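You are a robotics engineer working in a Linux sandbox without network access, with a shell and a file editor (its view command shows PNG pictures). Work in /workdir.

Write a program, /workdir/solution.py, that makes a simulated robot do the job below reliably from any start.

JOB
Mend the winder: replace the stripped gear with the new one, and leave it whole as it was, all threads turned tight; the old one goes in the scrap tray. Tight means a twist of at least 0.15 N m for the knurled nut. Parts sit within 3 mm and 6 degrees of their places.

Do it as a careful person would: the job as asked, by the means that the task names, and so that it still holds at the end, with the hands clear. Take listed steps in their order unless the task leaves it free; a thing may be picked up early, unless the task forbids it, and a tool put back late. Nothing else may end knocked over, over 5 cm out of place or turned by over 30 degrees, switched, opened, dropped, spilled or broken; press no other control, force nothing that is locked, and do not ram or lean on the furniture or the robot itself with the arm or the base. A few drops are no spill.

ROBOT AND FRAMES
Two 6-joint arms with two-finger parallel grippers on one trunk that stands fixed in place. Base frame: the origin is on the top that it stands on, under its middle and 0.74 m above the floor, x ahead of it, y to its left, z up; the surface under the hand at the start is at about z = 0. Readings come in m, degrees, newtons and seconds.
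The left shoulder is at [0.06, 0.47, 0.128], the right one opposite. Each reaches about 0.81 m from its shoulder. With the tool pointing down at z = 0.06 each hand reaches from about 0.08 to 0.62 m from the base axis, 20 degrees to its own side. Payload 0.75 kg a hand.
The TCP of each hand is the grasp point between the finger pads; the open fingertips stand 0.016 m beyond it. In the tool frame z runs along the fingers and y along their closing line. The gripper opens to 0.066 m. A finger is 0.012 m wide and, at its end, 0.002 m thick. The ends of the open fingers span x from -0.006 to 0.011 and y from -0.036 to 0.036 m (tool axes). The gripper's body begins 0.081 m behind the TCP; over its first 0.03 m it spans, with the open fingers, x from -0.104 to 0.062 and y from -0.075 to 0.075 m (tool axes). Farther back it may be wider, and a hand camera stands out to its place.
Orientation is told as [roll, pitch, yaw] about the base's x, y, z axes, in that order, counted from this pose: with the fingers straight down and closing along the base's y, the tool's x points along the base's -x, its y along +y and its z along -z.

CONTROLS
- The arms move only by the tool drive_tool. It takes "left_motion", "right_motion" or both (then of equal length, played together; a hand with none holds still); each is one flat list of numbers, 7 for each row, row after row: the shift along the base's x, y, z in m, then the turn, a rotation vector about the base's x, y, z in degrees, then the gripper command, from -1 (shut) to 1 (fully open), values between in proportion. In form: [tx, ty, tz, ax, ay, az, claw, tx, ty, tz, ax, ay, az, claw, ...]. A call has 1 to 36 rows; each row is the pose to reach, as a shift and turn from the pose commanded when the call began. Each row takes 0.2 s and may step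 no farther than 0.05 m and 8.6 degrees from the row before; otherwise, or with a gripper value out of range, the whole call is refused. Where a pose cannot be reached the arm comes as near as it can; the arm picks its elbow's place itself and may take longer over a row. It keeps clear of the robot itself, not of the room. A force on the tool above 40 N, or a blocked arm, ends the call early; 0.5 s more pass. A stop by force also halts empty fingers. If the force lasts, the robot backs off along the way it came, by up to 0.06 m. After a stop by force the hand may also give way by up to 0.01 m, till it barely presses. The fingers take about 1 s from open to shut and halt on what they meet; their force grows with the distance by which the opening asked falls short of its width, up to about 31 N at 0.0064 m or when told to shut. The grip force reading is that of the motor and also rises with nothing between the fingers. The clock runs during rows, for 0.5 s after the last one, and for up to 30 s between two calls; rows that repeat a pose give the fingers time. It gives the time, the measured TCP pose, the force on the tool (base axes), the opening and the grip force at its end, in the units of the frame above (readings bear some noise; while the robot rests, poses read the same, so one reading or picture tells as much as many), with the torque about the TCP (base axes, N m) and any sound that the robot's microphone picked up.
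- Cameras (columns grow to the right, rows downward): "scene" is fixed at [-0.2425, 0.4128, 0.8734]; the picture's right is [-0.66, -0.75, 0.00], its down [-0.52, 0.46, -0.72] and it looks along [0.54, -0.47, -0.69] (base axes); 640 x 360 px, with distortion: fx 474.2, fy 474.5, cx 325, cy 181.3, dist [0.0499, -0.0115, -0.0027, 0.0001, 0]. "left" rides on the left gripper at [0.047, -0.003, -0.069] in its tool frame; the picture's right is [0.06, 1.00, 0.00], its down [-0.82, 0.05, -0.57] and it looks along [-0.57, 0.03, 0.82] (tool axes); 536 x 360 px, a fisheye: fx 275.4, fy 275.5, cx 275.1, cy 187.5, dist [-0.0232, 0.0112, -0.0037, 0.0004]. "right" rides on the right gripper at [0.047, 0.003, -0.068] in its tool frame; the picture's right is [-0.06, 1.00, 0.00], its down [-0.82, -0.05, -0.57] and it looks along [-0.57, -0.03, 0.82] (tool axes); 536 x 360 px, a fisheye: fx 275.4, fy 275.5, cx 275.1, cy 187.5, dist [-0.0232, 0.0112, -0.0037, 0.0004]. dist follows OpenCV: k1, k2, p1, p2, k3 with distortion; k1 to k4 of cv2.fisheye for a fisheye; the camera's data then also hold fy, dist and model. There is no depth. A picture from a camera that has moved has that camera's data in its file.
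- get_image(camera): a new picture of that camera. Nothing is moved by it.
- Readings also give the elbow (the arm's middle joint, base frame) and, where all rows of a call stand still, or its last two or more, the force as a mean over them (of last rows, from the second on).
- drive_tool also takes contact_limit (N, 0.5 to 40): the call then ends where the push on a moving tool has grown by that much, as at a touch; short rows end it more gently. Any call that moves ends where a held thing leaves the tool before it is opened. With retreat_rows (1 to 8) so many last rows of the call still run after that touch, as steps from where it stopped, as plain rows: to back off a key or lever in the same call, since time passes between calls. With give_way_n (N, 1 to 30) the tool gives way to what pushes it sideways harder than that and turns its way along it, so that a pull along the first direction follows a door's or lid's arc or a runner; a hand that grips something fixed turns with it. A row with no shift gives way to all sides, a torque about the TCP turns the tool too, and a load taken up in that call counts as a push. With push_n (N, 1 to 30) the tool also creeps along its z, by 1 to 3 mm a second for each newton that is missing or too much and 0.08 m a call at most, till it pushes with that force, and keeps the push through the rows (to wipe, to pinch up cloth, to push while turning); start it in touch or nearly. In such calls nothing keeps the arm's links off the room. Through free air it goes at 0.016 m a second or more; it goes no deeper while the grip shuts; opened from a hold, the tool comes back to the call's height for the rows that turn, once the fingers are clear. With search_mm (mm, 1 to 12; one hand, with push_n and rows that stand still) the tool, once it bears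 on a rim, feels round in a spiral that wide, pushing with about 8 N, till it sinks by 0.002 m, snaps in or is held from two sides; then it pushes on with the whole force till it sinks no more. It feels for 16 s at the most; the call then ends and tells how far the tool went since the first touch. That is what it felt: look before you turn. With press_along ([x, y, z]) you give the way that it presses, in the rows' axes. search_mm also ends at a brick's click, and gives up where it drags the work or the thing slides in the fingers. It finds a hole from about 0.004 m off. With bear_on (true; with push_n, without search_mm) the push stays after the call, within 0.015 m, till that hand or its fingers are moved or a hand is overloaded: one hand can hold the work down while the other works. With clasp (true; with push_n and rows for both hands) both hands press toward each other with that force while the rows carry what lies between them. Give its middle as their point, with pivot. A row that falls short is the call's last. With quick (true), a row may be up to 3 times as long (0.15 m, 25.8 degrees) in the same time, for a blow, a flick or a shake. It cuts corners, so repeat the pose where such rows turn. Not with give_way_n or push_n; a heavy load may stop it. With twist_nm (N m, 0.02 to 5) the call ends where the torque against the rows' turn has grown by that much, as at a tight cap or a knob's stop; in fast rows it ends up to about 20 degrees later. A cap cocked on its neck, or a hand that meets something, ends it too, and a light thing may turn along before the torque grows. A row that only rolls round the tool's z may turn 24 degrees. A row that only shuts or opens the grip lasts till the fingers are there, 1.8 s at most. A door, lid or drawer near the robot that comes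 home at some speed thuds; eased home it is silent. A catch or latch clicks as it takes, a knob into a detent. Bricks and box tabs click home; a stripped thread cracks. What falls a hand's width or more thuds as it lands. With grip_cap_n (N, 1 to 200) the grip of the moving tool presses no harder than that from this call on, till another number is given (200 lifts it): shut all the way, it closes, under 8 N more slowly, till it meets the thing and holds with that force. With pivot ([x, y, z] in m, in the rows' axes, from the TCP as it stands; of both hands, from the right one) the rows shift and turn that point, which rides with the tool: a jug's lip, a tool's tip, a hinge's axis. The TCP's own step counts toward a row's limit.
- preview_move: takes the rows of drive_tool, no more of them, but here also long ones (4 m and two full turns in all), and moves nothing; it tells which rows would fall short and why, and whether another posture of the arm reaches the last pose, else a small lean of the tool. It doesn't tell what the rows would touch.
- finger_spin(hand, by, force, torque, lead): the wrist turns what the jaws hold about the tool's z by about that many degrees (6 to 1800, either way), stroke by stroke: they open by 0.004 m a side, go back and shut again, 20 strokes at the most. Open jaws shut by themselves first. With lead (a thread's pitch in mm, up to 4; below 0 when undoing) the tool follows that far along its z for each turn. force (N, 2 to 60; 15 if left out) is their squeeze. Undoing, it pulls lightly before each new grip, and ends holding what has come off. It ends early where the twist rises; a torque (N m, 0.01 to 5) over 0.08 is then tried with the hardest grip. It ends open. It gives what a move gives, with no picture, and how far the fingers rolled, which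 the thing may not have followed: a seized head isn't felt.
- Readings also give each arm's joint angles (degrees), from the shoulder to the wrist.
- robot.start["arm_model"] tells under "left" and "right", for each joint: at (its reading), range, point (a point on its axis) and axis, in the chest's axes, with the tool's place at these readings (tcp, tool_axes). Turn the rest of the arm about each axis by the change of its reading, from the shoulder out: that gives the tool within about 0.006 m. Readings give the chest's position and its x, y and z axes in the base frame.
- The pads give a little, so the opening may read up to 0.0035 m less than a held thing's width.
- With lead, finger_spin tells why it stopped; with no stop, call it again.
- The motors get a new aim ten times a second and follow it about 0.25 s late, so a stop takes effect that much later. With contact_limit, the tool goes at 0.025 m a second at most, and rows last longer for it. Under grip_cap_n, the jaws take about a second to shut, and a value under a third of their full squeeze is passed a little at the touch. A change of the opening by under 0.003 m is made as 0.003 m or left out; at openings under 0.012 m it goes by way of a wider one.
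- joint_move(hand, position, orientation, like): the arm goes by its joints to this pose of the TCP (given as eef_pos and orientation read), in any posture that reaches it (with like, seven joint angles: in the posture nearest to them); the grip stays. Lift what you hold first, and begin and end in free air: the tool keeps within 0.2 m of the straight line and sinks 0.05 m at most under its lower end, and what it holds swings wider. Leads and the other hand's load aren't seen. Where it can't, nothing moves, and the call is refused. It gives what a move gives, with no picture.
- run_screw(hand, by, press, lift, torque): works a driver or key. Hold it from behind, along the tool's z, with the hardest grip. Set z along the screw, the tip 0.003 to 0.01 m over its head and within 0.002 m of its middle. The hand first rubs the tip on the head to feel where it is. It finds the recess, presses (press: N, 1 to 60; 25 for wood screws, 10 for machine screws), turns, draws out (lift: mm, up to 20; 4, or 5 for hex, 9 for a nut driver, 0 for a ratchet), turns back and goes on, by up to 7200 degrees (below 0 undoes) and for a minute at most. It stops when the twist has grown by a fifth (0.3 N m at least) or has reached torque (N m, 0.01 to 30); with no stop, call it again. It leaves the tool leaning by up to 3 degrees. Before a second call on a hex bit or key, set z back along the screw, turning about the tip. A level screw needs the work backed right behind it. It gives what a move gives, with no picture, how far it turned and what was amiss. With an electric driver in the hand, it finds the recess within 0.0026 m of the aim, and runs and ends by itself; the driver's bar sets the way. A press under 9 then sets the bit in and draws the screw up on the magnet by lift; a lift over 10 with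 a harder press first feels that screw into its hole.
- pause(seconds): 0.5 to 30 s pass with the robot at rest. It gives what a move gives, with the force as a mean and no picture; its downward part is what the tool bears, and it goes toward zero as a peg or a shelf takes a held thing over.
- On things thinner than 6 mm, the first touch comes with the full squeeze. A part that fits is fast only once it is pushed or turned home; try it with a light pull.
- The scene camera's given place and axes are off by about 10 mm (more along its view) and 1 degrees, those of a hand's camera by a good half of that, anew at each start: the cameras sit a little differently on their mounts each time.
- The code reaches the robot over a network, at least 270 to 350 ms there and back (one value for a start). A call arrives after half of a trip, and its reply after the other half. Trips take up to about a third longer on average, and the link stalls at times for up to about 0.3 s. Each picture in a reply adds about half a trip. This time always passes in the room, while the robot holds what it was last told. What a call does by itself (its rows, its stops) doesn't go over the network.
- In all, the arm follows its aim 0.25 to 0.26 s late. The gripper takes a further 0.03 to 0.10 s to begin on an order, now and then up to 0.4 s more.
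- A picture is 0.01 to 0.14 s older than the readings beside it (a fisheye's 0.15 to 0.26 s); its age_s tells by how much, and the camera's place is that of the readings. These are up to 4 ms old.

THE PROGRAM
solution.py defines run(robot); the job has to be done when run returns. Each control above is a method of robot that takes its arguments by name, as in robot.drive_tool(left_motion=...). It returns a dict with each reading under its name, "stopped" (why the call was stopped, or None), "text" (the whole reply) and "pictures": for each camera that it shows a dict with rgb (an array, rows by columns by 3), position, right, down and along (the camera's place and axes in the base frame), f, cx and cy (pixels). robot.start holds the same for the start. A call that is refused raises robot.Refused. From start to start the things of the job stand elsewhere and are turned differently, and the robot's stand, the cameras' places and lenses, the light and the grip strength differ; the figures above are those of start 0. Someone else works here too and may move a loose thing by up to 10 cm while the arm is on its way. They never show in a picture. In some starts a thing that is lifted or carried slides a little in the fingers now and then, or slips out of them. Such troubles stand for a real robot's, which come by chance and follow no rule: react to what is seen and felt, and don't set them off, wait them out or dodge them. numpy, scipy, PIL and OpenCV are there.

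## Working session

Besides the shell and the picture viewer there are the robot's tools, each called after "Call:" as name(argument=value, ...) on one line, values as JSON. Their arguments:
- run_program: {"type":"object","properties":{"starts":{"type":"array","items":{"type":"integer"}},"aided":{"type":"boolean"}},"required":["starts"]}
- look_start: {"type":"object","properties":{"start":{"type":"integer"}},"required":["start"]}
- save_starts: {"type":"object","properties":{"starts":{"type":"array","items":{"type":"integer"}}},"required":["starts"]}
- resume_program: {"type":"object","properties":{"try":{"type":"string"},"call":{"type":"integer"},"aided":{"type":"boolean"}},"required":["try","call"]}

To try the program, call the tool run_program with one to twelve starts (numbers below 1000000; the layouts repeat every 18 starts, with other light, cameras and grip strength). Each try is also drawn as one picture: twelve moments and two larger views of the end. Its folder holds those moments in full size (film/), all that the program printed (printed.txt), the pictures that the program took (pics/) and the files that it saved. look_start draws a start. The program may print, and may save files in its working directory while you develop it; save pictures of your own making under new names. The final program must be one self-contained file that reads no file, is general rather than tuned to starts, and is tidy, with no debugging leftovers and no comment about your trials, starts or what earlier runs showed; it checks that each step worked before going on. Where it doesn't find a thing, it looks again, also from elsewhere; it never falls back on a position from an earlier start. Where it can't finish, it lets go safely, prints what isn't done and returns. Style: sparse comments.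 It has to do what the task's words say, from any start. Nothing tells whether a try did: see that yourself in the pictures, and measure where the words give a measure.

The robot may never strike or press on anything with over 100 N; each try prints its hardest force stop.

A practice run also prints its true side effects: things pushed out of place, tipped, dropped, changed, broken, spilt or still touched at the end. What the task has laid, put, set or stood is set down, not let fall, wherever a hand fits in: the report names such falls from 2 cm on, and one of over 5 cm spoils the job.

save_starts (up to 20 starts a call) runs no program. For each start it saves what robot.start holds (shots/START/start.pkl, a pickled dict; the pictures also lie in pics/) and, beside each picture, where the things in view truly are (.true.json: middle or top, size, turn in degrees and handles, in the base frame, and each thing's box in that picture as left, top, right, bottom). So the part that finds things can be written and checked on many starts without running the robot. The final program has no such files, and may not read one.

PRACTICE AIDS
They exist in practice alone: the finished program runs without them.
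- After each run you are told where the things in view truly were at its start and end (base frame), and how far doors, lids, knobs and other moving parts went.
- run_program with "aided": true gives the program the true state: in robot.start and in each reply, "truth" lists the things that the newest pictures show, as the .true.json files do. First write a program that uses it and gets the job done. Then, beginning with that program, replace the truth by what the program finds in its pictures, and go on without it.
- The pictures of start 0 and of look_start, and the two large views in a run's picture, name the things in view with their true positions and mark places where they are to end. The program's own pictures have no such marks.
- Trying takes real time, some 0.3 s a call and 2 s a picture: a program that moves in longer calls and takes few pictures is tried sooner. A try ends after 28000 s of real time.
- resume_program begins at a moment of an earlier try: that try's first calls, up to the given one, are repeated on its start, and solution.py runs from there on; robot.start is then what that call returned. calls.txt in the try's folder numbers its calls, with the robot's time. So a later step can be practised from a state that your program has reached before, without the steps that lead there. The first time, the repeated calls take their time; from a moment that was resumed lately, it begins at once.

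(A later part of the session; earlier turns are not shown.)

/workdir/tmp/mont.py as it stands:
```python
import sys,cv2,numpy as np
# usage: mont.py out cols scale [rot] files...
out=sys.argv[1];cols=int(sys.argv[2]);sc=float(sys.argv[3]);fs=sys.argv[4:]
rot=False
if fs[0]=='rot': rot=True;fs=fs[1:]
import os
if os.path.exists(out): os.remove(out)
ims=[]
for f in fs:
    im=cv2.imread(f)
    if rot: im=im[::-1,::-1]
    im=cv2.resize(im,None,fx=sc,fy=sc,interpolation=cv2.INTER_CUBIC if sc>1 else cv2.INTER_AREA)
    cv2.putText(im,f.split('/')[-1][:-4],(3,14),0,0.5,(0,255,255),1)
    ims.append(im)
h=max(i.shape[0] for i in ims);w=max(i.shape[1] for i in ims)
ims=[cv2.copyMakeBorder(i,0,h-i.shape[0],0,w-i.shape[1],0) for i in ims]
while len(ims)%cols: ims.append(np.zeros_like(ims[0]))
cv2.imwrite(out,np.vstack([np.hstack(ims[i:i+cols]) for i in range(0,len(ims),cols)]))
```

```bash
cd /workdir; cat src/a_geom.py src/f_plan.py; cat tmp/covlow.py; cat tmp/allstates.sh tmp/mockall.sh tmp/reg.py tmp/views.py
```

```text
"""Mend the yarn winder: strip it down, swap the middle gear, and build it up again."""
from contextlib import suppress
from functools import partial

import cv2
import numpy as np
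from scipy import ndimage
from scipy.spatial.transform import Rotation

MM = 0.001
DEG = np.pi / 180
UP = np.array([0.0, 0.0, 1.0])
LEVEL = np.array([1.0, 1.0, 0.0])
ORIGIN = np.zeros(3)
TOOL_DOWN = np.diag([-1.0, 1.0, -1.0])


class Trouble(Exception):
    """A step could not be finished."""


class Setback(Trouble):
    """A step went wrong in a way that a fresh attempt may mend."""


# ---------------------------------------------------------------- poses

def pose(p=(0, 0, 0), R=None):
    T = np.eye(4)
    T[:3, 3] = p
    if R is not None:
        T[:3, :3] = R
    return T


def turn(v):
    return cv2.Rodrigues(np.array(v, float))[0]


def rotvec(R):
    return Rotation.from_matrix(R[:3, :3]).as_rotvec()


def flat(x=0.0, y=0.0, z=0.0, yaw=0.0):
    return pose((x, y, z), turn(UP * yaw))


def hand_pose(p, yaw):
    return pose(p, turn(UP * yaw) @ TOOL_DOWN)


def inv(T):
    return pose(-T[:3, :3].T @ T[:3, 3], T[:3, :3].T)


def apply(T, P):
    return np.asarray(P, float) @ T[:3, :3].T + T[:3, 3]


def shifted(T, d):
    return pose(T[:3, 3] + d, T[:3, :3])


def nudged(T, x):
    """Shift by x[:3] and turn by x[3:] about the pose's own origin, in the outer axes."""
    return pose(T[:3, 3] + x[:3], turn(x[3:6]) @ T[:3, :3])


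def gap_between(A, B):
    return np.r_[A[:3, 3] - B[:3, 3], rotvec(A[:3, :3] @ B[:3, :3].T)]


def is_near(A, B, distance, angle):
    d = gap_between(A, B)
    return norm(d[:3]) < distance and norm(d[3:]) < angle


def wrap(a, period=2 * np.pi):
    return (a + period / 2) % period - period / 2


def yaw_of(T):
    return np.arctan2(T[1, 0] - T[0, 1], T[0, 0] + T[1, 1])


def hand_yaw(T):
    return yaw_of(T[:3, :3] @ TOOL_DOWN)


def tilt_of(T):
    return np.arccos(np.clip(T[2, 2], -1, 1))


def lean_of(H):
    """The turn that takes a hand from straight down to this pose."""
    return rotvec(H @ inv(hand_pose(ORIGIN, hand_yaw(H))))


def pitched(angle):
    return pose(R=turn([0, angle, 0]))


def raised(T, height):
    return shifted(T, UP * height)


def lattice(lo, hi, step):
    """A grid of points on the level z = 0."""
    x, y = np.meshgrid(*(np.arange(a, b + step / 2, step) for a, b in zip(lo, hi)), indexing="ij")
    return np.dstack([x, y, 0 * x])


def unit(v):
    return v / np.maximum(np.linalg.norm(v, axis=-1, keepdims=True), 1e-12)


def norm(v):
    return float(np.linalg.norm(v))


# ---------------------------------------------------------------- solids

class Box:
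    def __init__(self, colour, lo, hi, edges=True):
        self.colour, self.edges = colour, edges
        self.lo, self.hi = np.array(lo) * MM, np.array(hi) * MM

    def hit(self, eye, rays):
        step = 1 / np.where(np.abs(rays) < 1e-12, 1e-12, rays)
        a, b = (self.lo - eye) * step, (self.hi - eye) * step
        enter = np.minimum(a, b)
        t = enter.max(1)
        return np.where((t < np.maximum(a, b).min(1)) & (t > 0), t, np.inf), enter.argmax(1) == 2

    def bounds(self):
        return (self.lo + self.hi) / 2, norm(self.hi - self.lo) / 2

    def point(self, c):
        return self.lo + c * (self.hi - self.lo)

    def cloud(self):
        counts = 2 + ((self.hi - self.lo) / (12 * MM)).astype(int)
        return self.point(np.indices(counts).reshape(3, -1).T / (counts - 1))

    def outline(self, eye, spacing):
        spots, ways = [], []
        for k in range(3):
            n = max(1, int((self.hi[k] - self.lo[k]) / spacing))
            for a, b in ((0, 0), (0, 1), (1, 0), (1, 1)):
                c = np.zeros((n, 3))
                c[:, k], c[:, k - 1], c[:, k - 2] = (np.arange(n) + 0.5) / n, a, b
                spots.append(c)
                ways.append(np.tile(np.eye(3)[k], (n, 1)))
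        return np.vstack(spots), np.vstack(ways)


class Round:
    """An upright cylinder or cut cone."""

    def __init__(self, colour, x, y, z0, z1, r0, r1=None, edges=True):
        self.colour, self.edges = colour, edges
        self.at = np.array([x, y]) * MM
        self.z0, self.z1, self.r0, self.r1 = z0 * MM, z1 * MM, r0 * MM, (r0 if r1 is None else r1) * MM
        self.slope = (self.r1 - self.r0) / (self.z1 - self.z0)

    def hit(self, eye, rays):
        o, dz = eye[:2] - self.at, np.where(np.abs(rays[:, 2]) < 1e-12, 1e-12, rays[:, 2])
        r = self.r0 + self.slope * (eye[2] - self.z0)
        a = rays[:, 0] ** 2 + rays[:, 1] ** 2 - (self.slope * dz) ** 2
        a = np.where(np.abs(a) < 1e-12, 1e-12, a)
        b = rays[:, :2] @ o - r * self.slope * dz
        disc = b * b - a * (o @ o - r * r)
        t = (-b - np.sqrt(np.maximum(disc, 0))) / a
        z = eye[2] + t * dz
        side = np.where((disc > 0) & (t > 0) & (z > self.z0) & (z < self.z1), t, np.inf)
        level, radius = (self.z1, self.r1) if eye[2] > self.z0 else (self.z0, self.r0)
        t = (level - eye[2]) / dz
        cap = np.where((t > 0) & (((o + t[:, None] * rays[:, :2]) ** 2).sum(1) < radius ** 2), t, np.inf)
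        return np.minimum(side, cap), cap < side

    def bounds(self):
        return np.r_[self.at, (self.z0 + self.z1) / 2], np.hypot(max(self.r0, self.r1), (self.z1 - self.z0) / 2)

    def point(self, c):
        r = self.r0 + (self.r1 - self.r0) * c[:, 2:]
        return np.hstack([self.at + r * c[:, :2], self.z0 + (self.z1 - self.z0) * c[:, 2:]])

    def cloud(self):
        a, z = np.mgrid[0:2 * np.pi:17j, 0:1:(2 + int((self.z1 - self.z0) / (12 * MM))) * 1j].reshape(2, -1)
        return self.point(np.c_[np.cos(a), np.sin(a), z])

    def outline(self, eye, spacing):
        spots, ways = [], []
        for level, radius in ((0, self.r0), (1, self.r1)):
            n = max(10, int(9 * radius / spacing))
            a = np.arange(n) * 2 * np.pi / n
            spots.append(np.c_[np.cos(a), np.sin(a), np.full(n, level)])
            ways.append(np.c_[-np.sin(a), np.cos(a), np.zeros(n)])
        o = eye[:2] - self.at
        k = (self.r0 + self.slope * (eye[2] - self.z0)) / max(norm(o), 1e-9)
        n = int(1.4 * (self.z1 - self.z0) / spacing)
        if abs(k) < 1 and n:
            for a in np.arctan2(o[1], o[0]) + np.array([-1, 1]) * np.arccos(k):
                spots.append(np.c_[np.full(n, np.cos(a)), np.full(n, np.sin(a)), (np.arange(n) + 0.5) / n])
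                ways.append(np.tile(unit(np.array([self.slope * np.cos(a), self.slope * np.sin(a), 1])), (n, 1)))
        return np.vstack(spots), np.vstack(ways)


class Cog(Round):
    """A toothed disc with a gap on its x axis; its teeth count as edges once their turn is known."""

    def __init__(self, colour, height, teeth):
        super().__init__(colour, 0, 0, 0, height, teeth - 2.3, edges=False)
        self.teeth, self.tip = teeth, (teeth + 2) * MM

    def rim(self, xy):
        from_gap = np.abs(wrap(np.arctan2(xy[:, 1], xy[:, 0]) * self.teeth))
        return np.interp(from_gap, [45 * DEG, 148 * DEG], [self.r0, self.tip])

    def hit(self, eye, rays):
        t, cap = super().hit(eye, rays)
        dz = np.where(np.abs(rays[:, 2]) < 1e-12, 1e-12, rays[:, 2])
        for k, level in enumerate(np.linspace(0, self.z1, 9)[::-1 if eye[2] > 0 else 1]):
            s = (level - eye[2]) / dz
            xy = eye[:2] + s[:, None] * rays[:, :2]
            inside = (s > 0) & (s < t) & (np.hypot(*xy.T) < self.rim(xy))
            t, cap = np.where(inside, s, t), np.where(inside, k == 0, cap)
        return t, cap

    def bounds(self):
        return UP * self.z1 / 2, np.hypot(self.tip, self.z1 / 2)

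    def point(self, c):
        return np.c_[self.rim(c)[:, None] * c[:, :2], self.z1 * c[:, 2]]

    def outline(self, eye, spacing):
        a = (2 * np.pi * np.arange(self.teeth)[:, None] + np.array([-125, -90, 90, 125, 180]) * DEG).ravel() / self.teeth
        spots, next_spots = (np.c_[np.cos(b), np.sin(b), np.full(len(a), eye[2] > 0)] for b in (a, a + 1e-4))
        return spots, unit(self.point(next_spots) - self.point(spots))


class Bore(Round):
    """A hole's mouth: it is shaded like a wall."""

    def __init__(self, colour, x, y, z, radius):
        super().__init__(colour, x, y, z, z + 0.05, radius)

    def hit(self, eye, rays):
        return super().hit(eye, rays)[0], np.zeros(len(rays), bool)


# ---------------------------------------------------------------- choosing grips and places

TURNS = np.arange(-180, 180, 15) * DEG
SWING = 160 * DEG
MARGIN = 15 * MM
TOPPLED = 33 * DEG


def off_trunk(points):
    return np.hypot(*points[:, :2].T).min()


class Planner(World):
    def __init__(self, robot):
        super().__init__(robot)
        self.busy, self.failed_grips = set(self.arms), []

    def levels(self, way, points, heights):
        """The heights at which a way clears what lies under it, with no dip between."""
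        levels = np.array([T[2, 3] for T in way])
        needed = levels + [self.table.depths(apply(T, points), heights).max() + MARGIN for T in way]
        needed = np.maximum(ndimage.maximum_filter1d(needed, 3), levels)
        return np.minimum(np.maximum.accumulate(needed), np.maximum.accumulate(needed[::-1])[::-1])

    def best_stance(self, arm, part, options, opening, rise):
        """Of options (a cost, a hand's pose, a result) the least crowded and stretched one that the arm can take and rise from."""
        heights, points = self.table.heights(self.clouds(part), 10 * MM, 0), hand_cloud(opening)

        def cost(H):
            depths = self.table.depths(apply(H, points), heights)
            return (0.5 * max(0, depths[:4].max()) + 3 * max(0, depths[4:].max() + 8 * MM)
                    + max(0, 25 * MM - arm.spare_reach(raised(H, rise))) + 0.1 * max(0, abs(arm.roll_at(H)) - SWING)
                    + 8 * max(0, 40 * MM - off_trunk(apply(H, points)))
                    + 0.03 * sum(is_near(H, G, 20 * MM, 12 * DEG) for G in self.failed_grips))

        for total, H, result in sorted(((c + cost(H), H, result) for c, H, result in options), key=lambda option: option[0]):
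            if arm.can_reach(arm.leaning(raised(H, rise))):
                return total, result
        return np.inf, None

    def choose_seat(self, arm, part, goal, hand):
        """The cost and the turn with which a part, held so, is best brought to a goal."""
        yaws = [0] if part.period else np.arange(part.cog.teeth) * 2 * np.pi / part.cog.teeth if part.cog else TURNS
        hands = [goal @ flat(yaw=yaw) @ hand for yaw in yaws]
        options = [(0.005 * abs(arm.roll_at(H)), H, yaw) for H, yaw in zip(hands, yaws)]
        return self.best_stance(arm, part, options, part.grip.opening, part.mouths[0] + 4 * MM - goal[2, 3])

    def upright_grips(self, arm, part, lean):
        T = self.where(part)
        liked = arm.bearing(T[:3, 3])
        if part.parent is self.winder:
            liked = liked - SWING if part in self.nuts else yaw_of(self.winder.T) + np.pi
        yaws = [0] if part is self.crank else [0, np.pi] if part.period else liked - yaw_of(T) + TURNS
        hands = [part.grip.hand(yaw, lean) for yaw in yaws]
        return [(0.01 * abs(wrap(hand_yaw(T @ hand) - liked)) + 0.05 * lean, T @ hand, hand) for hand in hands]

    def righting_grips(self, part):
        """Grips with the jaws level and the hand leaning so that it can stand the part up with the least lean after."""
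        T, options = self.where(part), []
        for yaw in np.arctan2(T[2, 1], T[2, 0]) + TURNS:
            for lean in np.arange(-180, 180, 5) * DEG if abs((T @ part.handle.hand(yaw))[2, 1]) < 0.12 else ():
                hand = part.handle.hand(yaw, lean)
                if norm(lean_of(T @ hand)) < min(43 * DEG, tilt_of(T) / 2):
                    options.append((0.1 * abs(lean) + 0.1 * abs((T @ hand)[2, 1]), T @ hand, hand))
        return options

    def choose_grip(self, part, goal):
        """The arm, the grip and the hand's pose on a part, and whether the part can go to its goal so."""
        T, choices = self.where(part), []
        upright = tilt_of(T) < TOPPLED or part.handle is None
        grip, rise = part.grip if upright else part.handle, max(part.mouths[0] + 4 * MM - T[2, 3], 0) if part.parent else 20 * MM
        for arm in self.arms:
            for lean in np.array([0, 8, 16, 23, 30] if upright and part.cog else [0]) * DEG:
                options = self.upright_grips(arm, part, lean) if upright else self.righting_grips(part)
                cost, hand = self.best_stance(arm, part, options, grip.opening, rise)
                if hand is not None:
                    onward = self.choose_seat(arm, part, goal, hand)[0] if upright and goal is not None else np.inf
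                    cost += onward if onward < 0.15 else 0.15 + 0.1 * self.choose_spot(arm, part, hand)[0]
                    cost += 0.005 * (arm not in self.busy) + 0.003 * (arm is self.left)
                    choices.append((cost, arm, grip, hand, onward < 0.15))
        if not choices:
            raise Trouble(f"the {part.name} is out of reach")
        return min(choices, key=lambda choice: choice[0])[1:]

    def lyings(self, part, hand):
        """The ways to lay a held part, each with a cost: upright, or as nearly so as the hand's lean allows."""
        lean = lean_of(part.rests[0] @ hand)
        for short in {max(0, norm(lean) - most * DEG) for most in (67, 55, 42, 33)}:
            lying = part.grounded(pose(R=turn(-unit(lean) * short)) @ part.rests[0])
            for yaw in TURNS[::1 if part.period else 2]:
                yield 0.6 * short, flat(yaw=yaw) @ lying

    def choose_spot(self, arm, part, hand, also_taken=()):
        """The cost of, and a bare place for, laying a part near the winder: by a low way, in easy reach, with room for the hand."""
        clouds = self.clouds(part, arm, *[p for p in (self.cone, self.crank) if p.parent is self.winder])
        heights, crowded = self.table.heights(clouds, MARGIN), self.table.heights(clouds + list(also_taken), 10 * MM)
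        room = ndimage.distance_transform_edt(crowded == 0) * self.table.cell
        start, home = self.where(part), self.winder.T @ part.home
        spots = self.table.grid[::3, ::3].reshape(-1, 3)
        spots = spots[room[self.table.cells(spots)] > 0]
        outline = np.vstack([part.cloud, apply(hand, hand_cloud(part.grip.opening + 10 * MM)[:4])])
        cramped = (np.maximum(0.24 - np.linalg.norm(spots, axis=1), 0)
                   + np.maximum(np.linalg.norm(spots - arm.shoulder * LEVEL, axis=1) - 0.42, 0))
        choices = []
        for extra, lying in self.lyings(part, hand):
            H, prints = lying @ hand, np.unique(np.round(apply(lying, outline) * LEVEL, 2), axis=0)
            clear = room[self.table.cells(spots[:, None] + prints)].min(1)
            out = np.linalg.norm((spots + arm.wrist_at(H) - arm.shoulder)[:, :2], axis=1)
            roll = wrap(arm.bearing(spots + H[:3, 3]) - hand_yaw(H))
            cost = (extra + np.linalg.norm(spots - home[:3, 3], axis=1) + 6 * np.maximum(25 * MM - clear, 0)
                    + 3 * np.maximum(np.abs(out - 0.36) - 0.13, 0) + 0.02 * abs(wrap(hand_yaw(H) - hand_yaw(start @ hand)))
                    + 0.3 * np.maximum(np.abs(roll) - 130 * DEG, 0) + 4 * (extra > 0) * cramped)
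            choices += [(cost[k], shifted(lying, spots[k])) for k in np.flatnonzero(clear > 0)]
        best, points = (1.5, None), np.vstack([hand_cloud(part.grip.opening), apply(inv(hand), part.cloud)])
        for cost, T in sorted(choices, key=lambda choice: choice[0]):
            G = T @ hand
            if cost > best[0]:
                break
            crowding = self.table.depths(apply(G, hand_cloud(part.grip.opening + 10 * MM)[4:]), heights).max()
            if crowding < -8 * MM and arm.spare_reach(G) > 25 * MM:
                way = arm.between(start @ hand, G, 0.03)
                climb = self.levels(way, points, heights).max() - way[0][2, 3] - max(0, part.mouths[0] - start[2, 3])
                gaps = [off_trunk(apply(H, points)) for H in way]
                cost += 3 * max(0, climb - 20 * MM) + 10 * max(0, min(gaps[0], 60 * MM) - min(gaps))
                if cost < best[0] and arm.can_reach(G):
                    best = cost, T
        return best
import re,sys,os
for run in sorted(r for r in os.listdir('/workdir/runs') if r[:3] in sys.argv[1].split(',')):
    if sys.argv[2:] and run[9:] not in sys.argv[2:]: continue
    txt=open(f'/workdir/runs/{run}/dev.txt').read()
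    for m in re.finditer(r'put_on (\w)\w+ cover\n(.*?)(=====|free_hands)',txt,re.S):
        out=[];last=''
        for l in m[2].split('\n'):
            if ' look ' in l: w=re.findall(r'winder (\d\.\d+)',l);ok='winder' in re.search(r'\[.*?\]',l)[0];last='%s%s'%('W' if ok else 'w',w[-1][1:] if w else '')
            e=re.search(r'cover: true \[(.*?)\] yaw (\S+) tilt (\S+) \| err \[(.*?)\] yaw (\S+)',l)
            if e: last+='(%s %s|%s t%s)'%(','.join('%.0f'%(float(x)-o) for x,o in zip(e[1].split()[:2],(-15,0))),e[2],','.join(e[4].split()+[e[5]]),e[3])
            e=re.search(r'^ *(\d+).* lower .*/\S+ (\S+) .*-> (\w)',l)
            if e: out.append('%s %s %s'%(e[1],last,e[3]));last=''
        print(run[:3],run[9:],m[1],' '.join(out[:int(os.environ.get('N',9))]),'FAIL'*(m[3]!='====='))
ls /workdir/runs | grep ^015_ | xargs -P2 -n6 python /workdir/tmp/replay.py
cd /workdir; ./mk.sh pass
ls tmp/state | xargs -P2 -I{} sh -c 'python tmp/mock.py {} 2>&1 | tail -3 | tr "\n" " " | cut -c1-200; echo' | grep .
for n in $(ls tmp/state); do grep -c LIMIT tmp/mock/$n/dev.txt | grep -v '^0'; echo -n "$n: "; grep -h "choose_grip" tmp/mock/$n/dev.txt | sed -E 's/.*choose_grip ([a-z ]+) (None|\[).*-> \[([a-z])[a-z]+,.*,(True|False)\] lean ([0-9]+).*/\3\5\4/' | sed 's/0True//; s/True//; s/0False/-/' | tr '\n' ',' ; tail -1 tmp/mock/$n/dev.txt; done
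"""reg.py out.pkl step RUN...: redoes the looks of runs with the sources in $SRC"""
from views import *
import re,time
class R0: n=0;clock=0;truth=None;winder=None
DEV['robot']=R0
step=int(sys.argv[2])
def one(run):
    V=views(run);txt=open(f'/workdir/runs/{run}/dev.txt').read();out={};done=set()
    for k,m in enumerate(re.finditer(r'^ *(\d+) +\d+ +picture .*\n(?:.*teeth.*\n)* *\d+ +\d+ +look (?:left|right) ([a-z ]+) ->',txt,re.M)):
        n=int(m[1])
        if k%step or n not in V: continue
        w,a,v,truth=get(*V[n]);p=next(p for p in w.parts if p.name==m[2]);R0.winder=next((t for t in truth if t['name']=='yarn winder'),None)
        for q in w.parts: q.__dict__.setdefault('spins',0)
        t=time.process_time();seen=w.look(a,v,p);t=time.process_time()-t
        e=re.search(r'err \[(.*?)\]',vs_truth(w,p,truth))
        out[run[:3]+'/'+run[9:],n]=(p.name,p.parent is a,p in seen,w.winder in seen,np.array(e[1].split(),float) if e else np.full(3,np.nan),t,(inv(w.winder.T)@a.hand)[:3,3]/MM)
    return out
from multiprocessing import Pool
R={}
for o in Pool(2).map(one,sys.argv[3:],1): R.update(o)
pickle.dump(R,open(sys.argv[1],'wb'))
from lib import *
def views(run):
    """(n, world, arm, view, truth) for each picture of a run"""
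    log=load(f'/workdir/runs/{run}/log.pkl',None)
    shots=[(n,k['camera'],r.get('truth')) for n,name,k,r in log if name=='get_image']
    files=sorted((int(os.path.basename(f).split('_')[0]),f) for f in glob.glob(f'/workdir/runs/{run}/pics/*.png'))
    files=[x for x in files if x[0]>0][-len(shots):]
    out={}
    for (n,side,truth),(i,f) in zip(shots,files):
        assert side in f
        out[n]=(run,n,i,side,truth)
    return out
def get(run,n,i,side,truth):
    w=load(f'/workdir/runs/{run}/c{n:04d}.pkl',None); a=getattr(w,side)
    v=View(pic(run,i,side),a.white); hide_fingers(v,a.mount,a.gap)
    return w,a,v,truth
def topview(v,cam,T,z,x0,x1,y0,y1,s=6):
    X,Y=np.meshgrid(np.arange(x0,x1,1/s),np.arange(y1,y0,-1/s))
    P=np.c_[X.ravel(),Y.ravel(),np.full(X.size,z)]*MM
    uv=v.project(apply(inv(cam)@T,P)).reshape(*X.shape,2)
    im=sample(v.rgb,uv).clip(0,255).astype(np.uint8)[...,::-1].copy()
    for x in range(int(np.ceil(x0/10))*10,int(x1),10): cv2.putText(im,str(x),(int((x-x0)*s)-8,16),0,.35,(255,255,0));cv2.line(im,(int((x-x0)*s),0),(int((x-x0)*s),6),(255,255,0))
    for y in range(int(np.ceil(y0/10))*10,int(y1),10): cv2.putText(im,str(y),(8,int((y1-y)*s)+4),0,.35,(255,255,0));cv2.line(im,(0,int((y1-y)*s)),(6,int((y1-y)*s)),(255,255,0))
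    return im
SHOW=np.array([(128,128,128),(190,230,245),(255,255,255),(200,190,190),(70,70,70),(140,110,60),(130,160,0),(255,80,0),(0,220,240),(0,120,255),(110,160,200),(0,0,220)],np.uint8)
def classes(v):
    mis=np.array([v.misfit(c,v.raw) for c in range(12)]);im=SHOW[mis.argmin(0)];im[mis.min(0)>14]=(120,0,120);im[v.free==0]=0
    return im
def true_at(w,truth,name):
    """a thing's true centre, carried into the program's frame by way of the winder"""
    tw=next(t for t in truth if t['name']=='yarn winder');t=next(t for t in truth if t['name']==name)
    return apply(w.winder.T@inv(flat(*tw['centre'][:2],0,tw['yaw']*DEG)),t['centre'])
def upgrade(w):
    if len(w.doubt)==23:
        d=np.diag(np.r_[np.zeros(23),PLAY*(1 if w.new.seated else .2)]**2);d[:23,:23]=w.doubt;w.doubt=d
    return w
_get=get
def get(*a):
    w,*r=_get(*a);return (upgrade(w),*r)
```

```bash
cd /workdir; N=8 python tmp/covlow.py 018 | cut -c1-900
```

```text
018 44 r 194 W.00(-1,-1 -1|0.5,0.5,0.1,0.8 t1) T 197 W.96(-1,-1 0|-0.1,1.,0.7,0.1 t1) T 200 W.94(1,-1 0|-0.9,0.7,0.7,0.0 t1) T 201  F 
018 47 r 213 W.99(-2,1 0|4.1,-0.,0.5,0.0 t2) F 217 W.00(-3,-0 0|4.,0.3,-0.5,0.0 t1) F 221 W.00(-3,-0 0|4.2,-0.1,-0.1,0.1 t1) F 225 W.00(-3,3 0|3.5,0.2,0.3,-0.1 t2) F 228 W.00(-5,1 0|4.,-0.4,0.2,0.0 t2) F 231 W.00(-4,-0 0|3.3,-0.7,0.6,-0.1 t2) F FAIL
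018 47 r 260 W.00(0,-0 0|0.6,0.,-0.1,-0.0 t1) T 264 W.96(0,-0 0|1.4,-0.2,1.1,-0.1 t1) T 267 W.97(-1,-0 0|2.,0.2,0.9,-0.1 t1) F 271 W.95(-1,1 0|2.4,-0.4,1.4,0.2 t0) F 274 W.95(-1,1 0|2.4,-0.3,1.1,-0.0 t1) F 278 W.96(-1,1 0|2.,-0.1,0.7,0.0 t2) T 279  F 
018 49 r 194 W.00(-2,0 0|3.3,0.2,1.1,0.0 t1) F 198 W.00(-1,0 0|2.6,-0.3,0.8,0.2 t2) T 201 W.96(-2,0 0|2.3,-0.3,0.3,-0.2 t1) T 204 W.91(-1,0 0|1.8,-0.1,0.6,0.0 t1) T 206  F 
018 50 r 213 W.97(-2,2 0|2.1,-0.4,-0.7,-0.1 t2) F 217 W.00(-2,0 0|3.2,-0.2,-0.3,0.2 t1) T 221 W.00(-2,1 0|3.,-0.6,0.,0.1 t2) F 225 W.99(-2,0 0|4.3,-0.2,0.5,0.0 t3) F 229 W.98(-2,1 0|4.9,-1.,1.2,-0.2 t2) F 235 W.89(-3,2 0|5.5,-0.9,0.7,0.1 t3) F 243 W.99(-3,2 0|6.,-1.2,1.,0.0 t3) T 251 W.96(-3,2 0|6.,-1.1,-1.,0.2 t3) F FAIL
018 50 r 313 W.00(-2,1 0|3.1,-1.2,0.5,-0.2 t2) F 317 W.00(-3,1 0|4.1,-1.2,0.3,0.1 t1) F 321 W.96(-4,2 0|3.3,-1.2,0.5,0.3 t2) F 325 W.00(-4,0 0|3.6,-0.4,0.4,-0.0 t2) F 328 W.00(-4,0 0|2.9,-0.5,0.9,-0.0 t1) F 331 W.00(-3,-1 0|2.9,-0.6,1.1,0.1 t1) F FAIL
018 50 r 360 W.99(-3,3 0|3.,-1.1,0.6,-0.1 t2) F 364 W.00(-4,2 0|4.,-1.2,0.9,0.2 t1) F 368 W.00(-4,1 0|3.2,-0.5,1.1,0.0 t2) F 372 W.00(-3,3 0|3.2,-1.,0.2,0.0 t2) F 375 W.00(-4,1 0|3.1,-0.8,0.1,-0.0 t1) F 379 W.00(-3,1 0|3.2,-1.3,0.7,0.1 t2) F FAIL
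018 50 r 408 W.00(-1,0 0|3.,-0.3,0.1,0.1 t2) F 412 W.00(-3,0 0|2.7,-0.7,0.4,0.0 t1) F 415 W.00(-2,0 0|2.7,-0.6,0.1,0.1 t1) T 421 W.99(-1,1 0|2.7,-1.1,0.9,-0.0 t3) T 429 W.95(-1,1 -1|3.2,-1.2,2.1,0.9 t2) T 430  F 
018 52 r 205 W.00(-2,-1 0|1.3,0.6,0.1,0.1 t2) T 209 W.00(-1,0 0|2.8,0.,0.5,-0.3 t1) T 213 W.98(-1,0 0|2.9,0.2,1.4,-0.1 t2) T 214  F 
018 55 r 204 w(-2,-1 0|1.,1.4,1.6,0.1 t0) T 208 W.53(-0,-1 0|-0.1,2.1,1.1,-0.3 t1) T 211 W.53(1,-1 0|-0.6,1.5,1.6,-1.3 t0) T 212  F 
018 60 r 206 W.96(0,1 0|-0.2,0.6,1.,0.0 t1) T 210 W.83(-1,0 1|-1.1,0.6,0.6,-0.6 t1) T 214 W.96(1,-1 0|0.3,0.6,-0.2,-0.0 t1) T 216  F 
018 61 r 257 W.00(0,-0 0|1.,0.1,0.2,0.1 t1) F 261 W.00(-0,-1 0|0.9,0.5,-0.4,0.0 t2) T 264 W.00(-1,0 0|0.9,0.2,-0.3,-0.0 t0) T 268 W.97(-1,-0 0|2.9,0.7,-0.1,0.1 t1) T 270  F 
018 63 l 213 W.99(-1,1 0|1.2,-0.6,0.6,0.0 t1) T 217 W.99(0,1 0|1.2,-0.6,0.1,0.1 t0) T 221 W.90(-1,1 0|2.4,-0.4,0.9,-0.1 t0) T 223  F 
018 71 r 212 w(-1,1 0|1.2,-1.7,-0.3,-0.0 t1) T 216 w(-1,2 0|1.5,-1.7,-1.2,-0.1 t3) F 224 w(-2,4 0|1.,-2.4,-0.7,0.0 t1) F 232 w(-1,4 0|1.1,-1.9,-0.6,-0.3 t1) F 236 w(-2,4 0|1.5,-2.4,-1.1,0.1 t0) F 240 w(-1,4 0|0.7,-2.1,-0.8,0.1 t3) F 248 w(-2,3 0|0.9,-1.9,-0.6,0.2 t1) F FAIL
018 71 r 276 w(-2,2 0|1.3,-2.2,-0.6,-0.1 t1) T 279 w(-1,2 1|0.9,-1.9,-1.6,-0.7 t1) T 283 w(-1,1 1|2.8,-0.7,-0.4,-1.2 t1) T 285  F 
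018 82 r 204 w(-0,-1 0|0.7,0.5,-1.5,-0.0 t1) T 208 W.93(-1,-1 0|-0.,0.9,0.2,-0.1 t0) T 211 W.95(-0,-1 0|0.2,1.3,0.4,0.0 t1) T 213  F 
```

```bash
cd /workdir; export PYTHONPATH=$PYTHONPATH:tmp; ls runs/018_start50/s0[12]*.jpg | tr '\n' ' '; grep -n "=====" runs/018_start50/dev.txt; awk '$1>=190 && $1<=225' runs/018_start50/dev.txt | cut -c1-220 | head -90
```

```text
runs/018_start50/s0101.jpg runs/018_start50/s0104.jpg runs/018_start50/s0107.jpg runs/018_start50/s0111.jpg runs/018_start50/s0113.jpg runs/018_start50/s0115.jpg runs/018_start50/s0121.jpg runs/018_start50/s0125.jpg runs/018_start50/s0127.jpg runs/018_start50/s0130.jpg runs/018_start50/s0132.jpg runs/018_start50/s0134.jpg runs/018_start50/s0140.jpg runs/018_start50/s0142.jpg runs/018_start50/s0144.jpg runs/018_start50/s0146.jpg runs/018_start50/s0148.jpg runs/018_start50/s0150.jpg runs/018_start50/s0152.jpg runs/018_start50/s0158.jpg runs/018_start50/s0162.jpg runs/018_start50/s0164.jpg runs/018_start50/s0166.jpg runs/018_start50/s0168.jpg runs/018_start50/s0170.jpg runs/018_start50/s0172.jpg runs/018_start50/s0174.jpg runs/018_start50/s0176.jpg runs/018_start50/s0180.jpg runs/018_start50/s0184.jpg runs/018_start50/s0193.jpg runs/018_start50/s0196.jpg runs/018_start50/s0200.jpg runs/018_start50/s0202.jpg runs/018_start50/s0204.jpg runs/018_start50/s0206.jpg runs/018_start50/s0208.jpg runs/018_start50/s0210.jpg runs/018_start50/s0215.jpg runs/018_start50/s0219.jpg runs/018_start50/s0223.jpg runs/018_start50/s0227.jpg runs/018_start50/s0231.jpg runs/018_start50/s0233.jpg runs/018_start50/s0237.jpg runs/018_start50/s0239.jpg runs/018_start50/s0241.jpg runs/018_start50/s0245.jpg runs/018_start50/s0247.jpg runs/018_start50/s0249.jpg runs/018_start50/s0253.jpg runs/018_start50/s0255.jpg runs/018_start50/s0257.jpg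 runs/018_start50/s0261.jpg runs/018_start50/s0265.jpg runs/018_start50/s0269.jpg runs/018_start50/s0271.jpg runs/018_start50/s0273.jpg runs/018_start50/s0277.jpg runs/018_start50/s0279.jpg runs/018_start50/s0281.jpg runs/018_start50/s0286.jpg runs/018_start50/s0288.jpg runs/018_start50/s0294.jpg runs/018_start50/s0296.jpg runs/018_start50/s0298.jpg 1:   0     0  ===== 0 look over the table
52:  10    20  ===== 1 take off the cone
86:  28    53  ===== 2 take off the crank
119:  44    80  ===== 3 take off the cone nut
190:  77   172  ===== 4 take off the crank nut
265: 121   291  ===== 5 take off the cover
297: 140   325  ===== 6 lay the old gear in the scrap tray
340: 158   356  ===== 7 fit the new gear
410: 196   415  ===== 8 fit the cover
806: 435   768  ===== 9 fit the crank nut
895: 488   921  ===== 10 fit the cone nut
978: 533  1050  ===== 11 fit the crank
1012: 555  1088  ===== 12 fit the cone
1046: 578  1124  ===== 13 clear the hands
 191   410    lower left [317.  -84.1  44.5]/-79 0.03946 6 6 -> False hand [317.5 -85.7  43.9]/-79 lean 16.8 j7 16 Fz 9.5 gap 16.7
 193   412    picture left ->  hand [317.3 -85.3  44. ]/-79 lean 16.9 j7 16 Fz -1.5 gap 16.7
 193   412      teeth 0.086 [0.3 0.3] 0.6
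 193   412    look left new gear -> [winder,new gear] winder 0.60 / new gear 0.57
 194   414    jaws 0.0347 -> None hand [316.6 -85.4  44.1]/-79 lean 16.8 j7 16 Fz -0.9 gap 34.7
 196   415    picture left ->  hand [317.  -86.4  82.2]/-79 lean 17.3 j7 16 Fz 0.7 gap 34.7
 196   415      teeth 0.073 [ 0.5 -0.7] 0.3
 196   415    look left new gear -> [winder,new gear] winder 0.84 / new gear 0.80
 196   415  ===== 8 fit the cover
 196   415  take cover [319.5 -68.4  44. ]/-95
 196   415      choose_spot left cover [ 9.9  0.  24. ]/90 -> [0.3199,[185. -10.   0.]/-90] tilt 0
 196   415    choose_grip cover [319.5 -68.4  44. ]/-95 -> [right,,[ 9.9  0.  24. ]/90,True] lean 0
 196   415    withdraw left
 198   423      travel left [300.  446.5 280. ]/0 0.066 -> None hand [297.5 447.9 282.4]/-0 lean 0.1 j7 -6 Fz -2.6 gap 65.6
 199   427    travel right [185.7 -78.1  55.4]/0 0.0292 -> None hand [183.6 -79.   54.9]/-0 lean 0.3 j7 71 Fz -0.2 gap 28.9
 200   427    picture right ->  hand [183.6 -79.   54.9]/-0 lean 0.3 j7 71 Fz -0.2 gap 28.9
 200   427    look right cover -> [winder,cover] winder 0.57 cover 0.97
 202   430    picture right ->  hand [185.5 -79.9  23.3]/1 lean 0.3 j7 70 Fz 0.3 gap 28.9
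 202   430    look right cover -> [cover] winder 0.45 cover 0.91 / winder 0.45 cover 0.90 / cover 0.90
 202   430    align [186.  -78.7  24.4]/0 -> 0.001254 miss [0.6 1.1 0.6]
 203   432    jaws 0 -> None hand [185.4 -79.6  24. ]/1 lean 0.4 j7 70 Fz -0.0 gap 11.2
 204   432    picture right ->  hand [185.4 -79.6  24. ]/1 lean 0.4 j7 70 Fz -0.0 gap 11.2
 204   432    look right cover -> [cover] winder 0.37 cover 0.89 / winder 0.37 cover 0.89 / cover 0.89
 206   435    picture right ->  hand [185.9 -79.3  37.1]/1 lean 0.2 j7 70 Fz -2.6 gap 11.2
 206   435    look right cover -> [winder,cover] winder 0.58 cover 0.76
 206   435  put_on right cover
 207   439    travel right [318.1 -78.2 116. ]/-5 -> None hand [320.3 -80.5 115. ]/-5 lean 0.4 j7 60 Fz -1.2 gap 11.2
 208   439    picture right ->  hand [320.3 -80.5 115. ]/-5 lean 0.4 j7 60 Fz -1.2 gap 11.2
 208   439    look right cover -> [winder,cover] winder 0.99 cover 0.96
 210   442    picture right ->  hand [321.  -75.2 104.1]/-5 lean 1.1 j7 61 Fz -1.2 gap 11.2
 210   442    look right cover -> [winder,cover] winder 0.97 cover 0.94
 211   444    align [318.3 -76.1 105.6]/-5 0.001 True -> 0.00216 miss [-0.9 -1.2  0.1]
 213   447    lower right [318.3 -76.1  97.1]/-5 0.0991 -> False hand [319.4 -75.4  99.9]/-5 lean 0.9 j7 61 Fz 9.6 gap 11.6
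 215   449    picture right ->  hand [318.2 -76.5 104.8]/-5 lean 1.6 j7 61 Fz -2.8 gap 11.6
 215   449    look right cover -> [winder,cover] winder 1.00 cover 0.91
 215   449    align [318.2 -75.1 105.4]/-6 0.001 True -> 0.0007812 miss [ 0.2  0.8 -0.2]
 217   453    lower right [318.2 -75.1  96.9]/-6 0.09913 -> True hand [318.7 -76.9  92.5]/-5 lean 3.2 j7 61 Fz 2.0 gap 11.6
 219   454    picture right ->  hand [318.9 -75.7  97.5]/-5 lean 3.2 j7 61 Fz -2.9 gap 11.6
 219   454    look right cover -> [winder,cover] winder 1.00 cover 0.90
 220   456    align [318.3 -74.9  96.9]/-6 0.001 False -> 0.001139 miss [-0.4  0.7 -1.5]
 221   458    lower right [318.3 -74.9  88.4]/-6 0.09037 -> False hand [318.6 -75.6  91.1]/-6 lean 3.3 j7 61 Fz 9.5 gap 11.2
 223   460    picture right ->  hand [318.3 -75.5  95.1]/-6 lean 3.4 j7 61 Fz -3.1 gap 11.2
 223   460    look right cover -> [winder,cover] winder 0.99 cover 0.95
 224   462    align [318.9 -73.3  96.9]/-6 0.001 False -> 0.002453 miss [0.1 1.6 0.5]
 225   463    lower right [318.9 -73.3  88.4]/-6 0.09061 -> False hand [319.3 -74.8  91.2]/-6 lean 2.9 j7 61 Fz 9.6 gap 11.2
```

```bash
cd /workdir; export PYTHONPATH=$PYTHONPATH:tmp; python tmp/mont.py tmp/m.png 2 0.75 runs/018_start50/s0200.jpg runs/018_start50/s0204.jpg runs/018_start50/s0210.jpg runs/018_start50/s0223.jpg; awk '$1>=196 && $1<=235 || /cover: true/' runs/018_start50/dev.txt | grep -A1 "look right cover" | grep -v '^--' | cut -c1-160 | head -60
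```

```text
 200   427    look right cover -> [winder,cover] winder 0.57 cover 0.97
                      cover: true [  -1.2 -131.9   11. ] yaw 6 tilt 0 | err [-0.9 -2.  -0. ] yaw -0.3 tilt 0.4
 202   430    look right cover -> [cover] winder 0.45 cover 0.91 / winder 0.45 cover 0.90 / cover 0.90
                      cover: true [  -1.2 -131.9   11. ] yaw 6 tilt 0 | err [-1.2 -1.4 -0.1] yaw -0.3 tilt 0.3
 204   432    look right cover -> [cover] winder 0.37 cover 0.89 / winder 0.37 cover 0.89 / cover 0.89
                      cover: true [  -0.2 -131.7   11. ] yaw 6 tilt 0 | err [-1.3 -1.5  0. ] yaw -0.2 tilt 0.3
 206   435    look right cover -> [winder,cover] winder 0.58 cover 0.76
                      cover: true [  -0.2 -131.7   24. ] yaw 6 tilt 0 | err [-1.1 -0.8  0.1] yaw 0.1 tilt 0.1
 208   439    look right cover -> [winder,cover] winder 0.99 cover 0.96
                      cover: true [-15.4   3.4 102. ] yaw 0 tilt 1 | err [ 2.5 -1.1  0. ] yaw 0.4 tilt 1.1
 210   442    look right cover -> [winder,cover] winder 0.97 cover 0.94
                      cover: true [-17.3   2.2  91. ] yaw 0 tilt 2 | err [ 2.1 -0.4 -0.7] yaw -0.1 tilt 0.2
 215   449    look right cover -> [winder,cover] winder 1.00 cover 0.91
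                      cover: true [-17.1   0.2  93. ] yaw 0 tilt 1 | err [ 3.2 -0.2 -0.3] yaw 0.2 tilt 1.8
 219   454    look right cover -> [winder,cover] winder 1.00 cover 0.90
                      cover: true [-17.2   1.2  85. ] yaw 0 tilt 2 | err [ 3.  -0.6  0. ] yaw 0.1 tilt 0.3
 223   460    look right cover -> [winder,cover] winder 0.99 cover 0.95
                      cover: true [-17.1   0.2  82. ] yaw 0 tilt 3 | err [ 4.3 -0.2  0.5] yaw 0.0 tilt 1.2
 227   465    look right cover -> [winder,cover] winder 0.98 cover 0.94
                      cover: true [-17.2   1.2  81. ] yaw 0 tilt 2 | err [ 4.9 -1.   1.2] yaw -0.2 tilt 0.4
 231   470    look right cover -> [winder,cover] winder 0.90 cover 0.93
                      cover: true [-18.3   2.1  81. ] yaw 0 tilt 3 | err [ 5.4 -1.2  0.2] yaw -0.2 tilt 1.0
 233   472    look right cover -> [winder,cover] winder 0.89 cover 0.91
                      cover: true [-18.3   2.1  82. ] yaw 0 tilt 3 | err [ 5.5 -0.9  0.7] yaw 0.1 tilt 0.8
```

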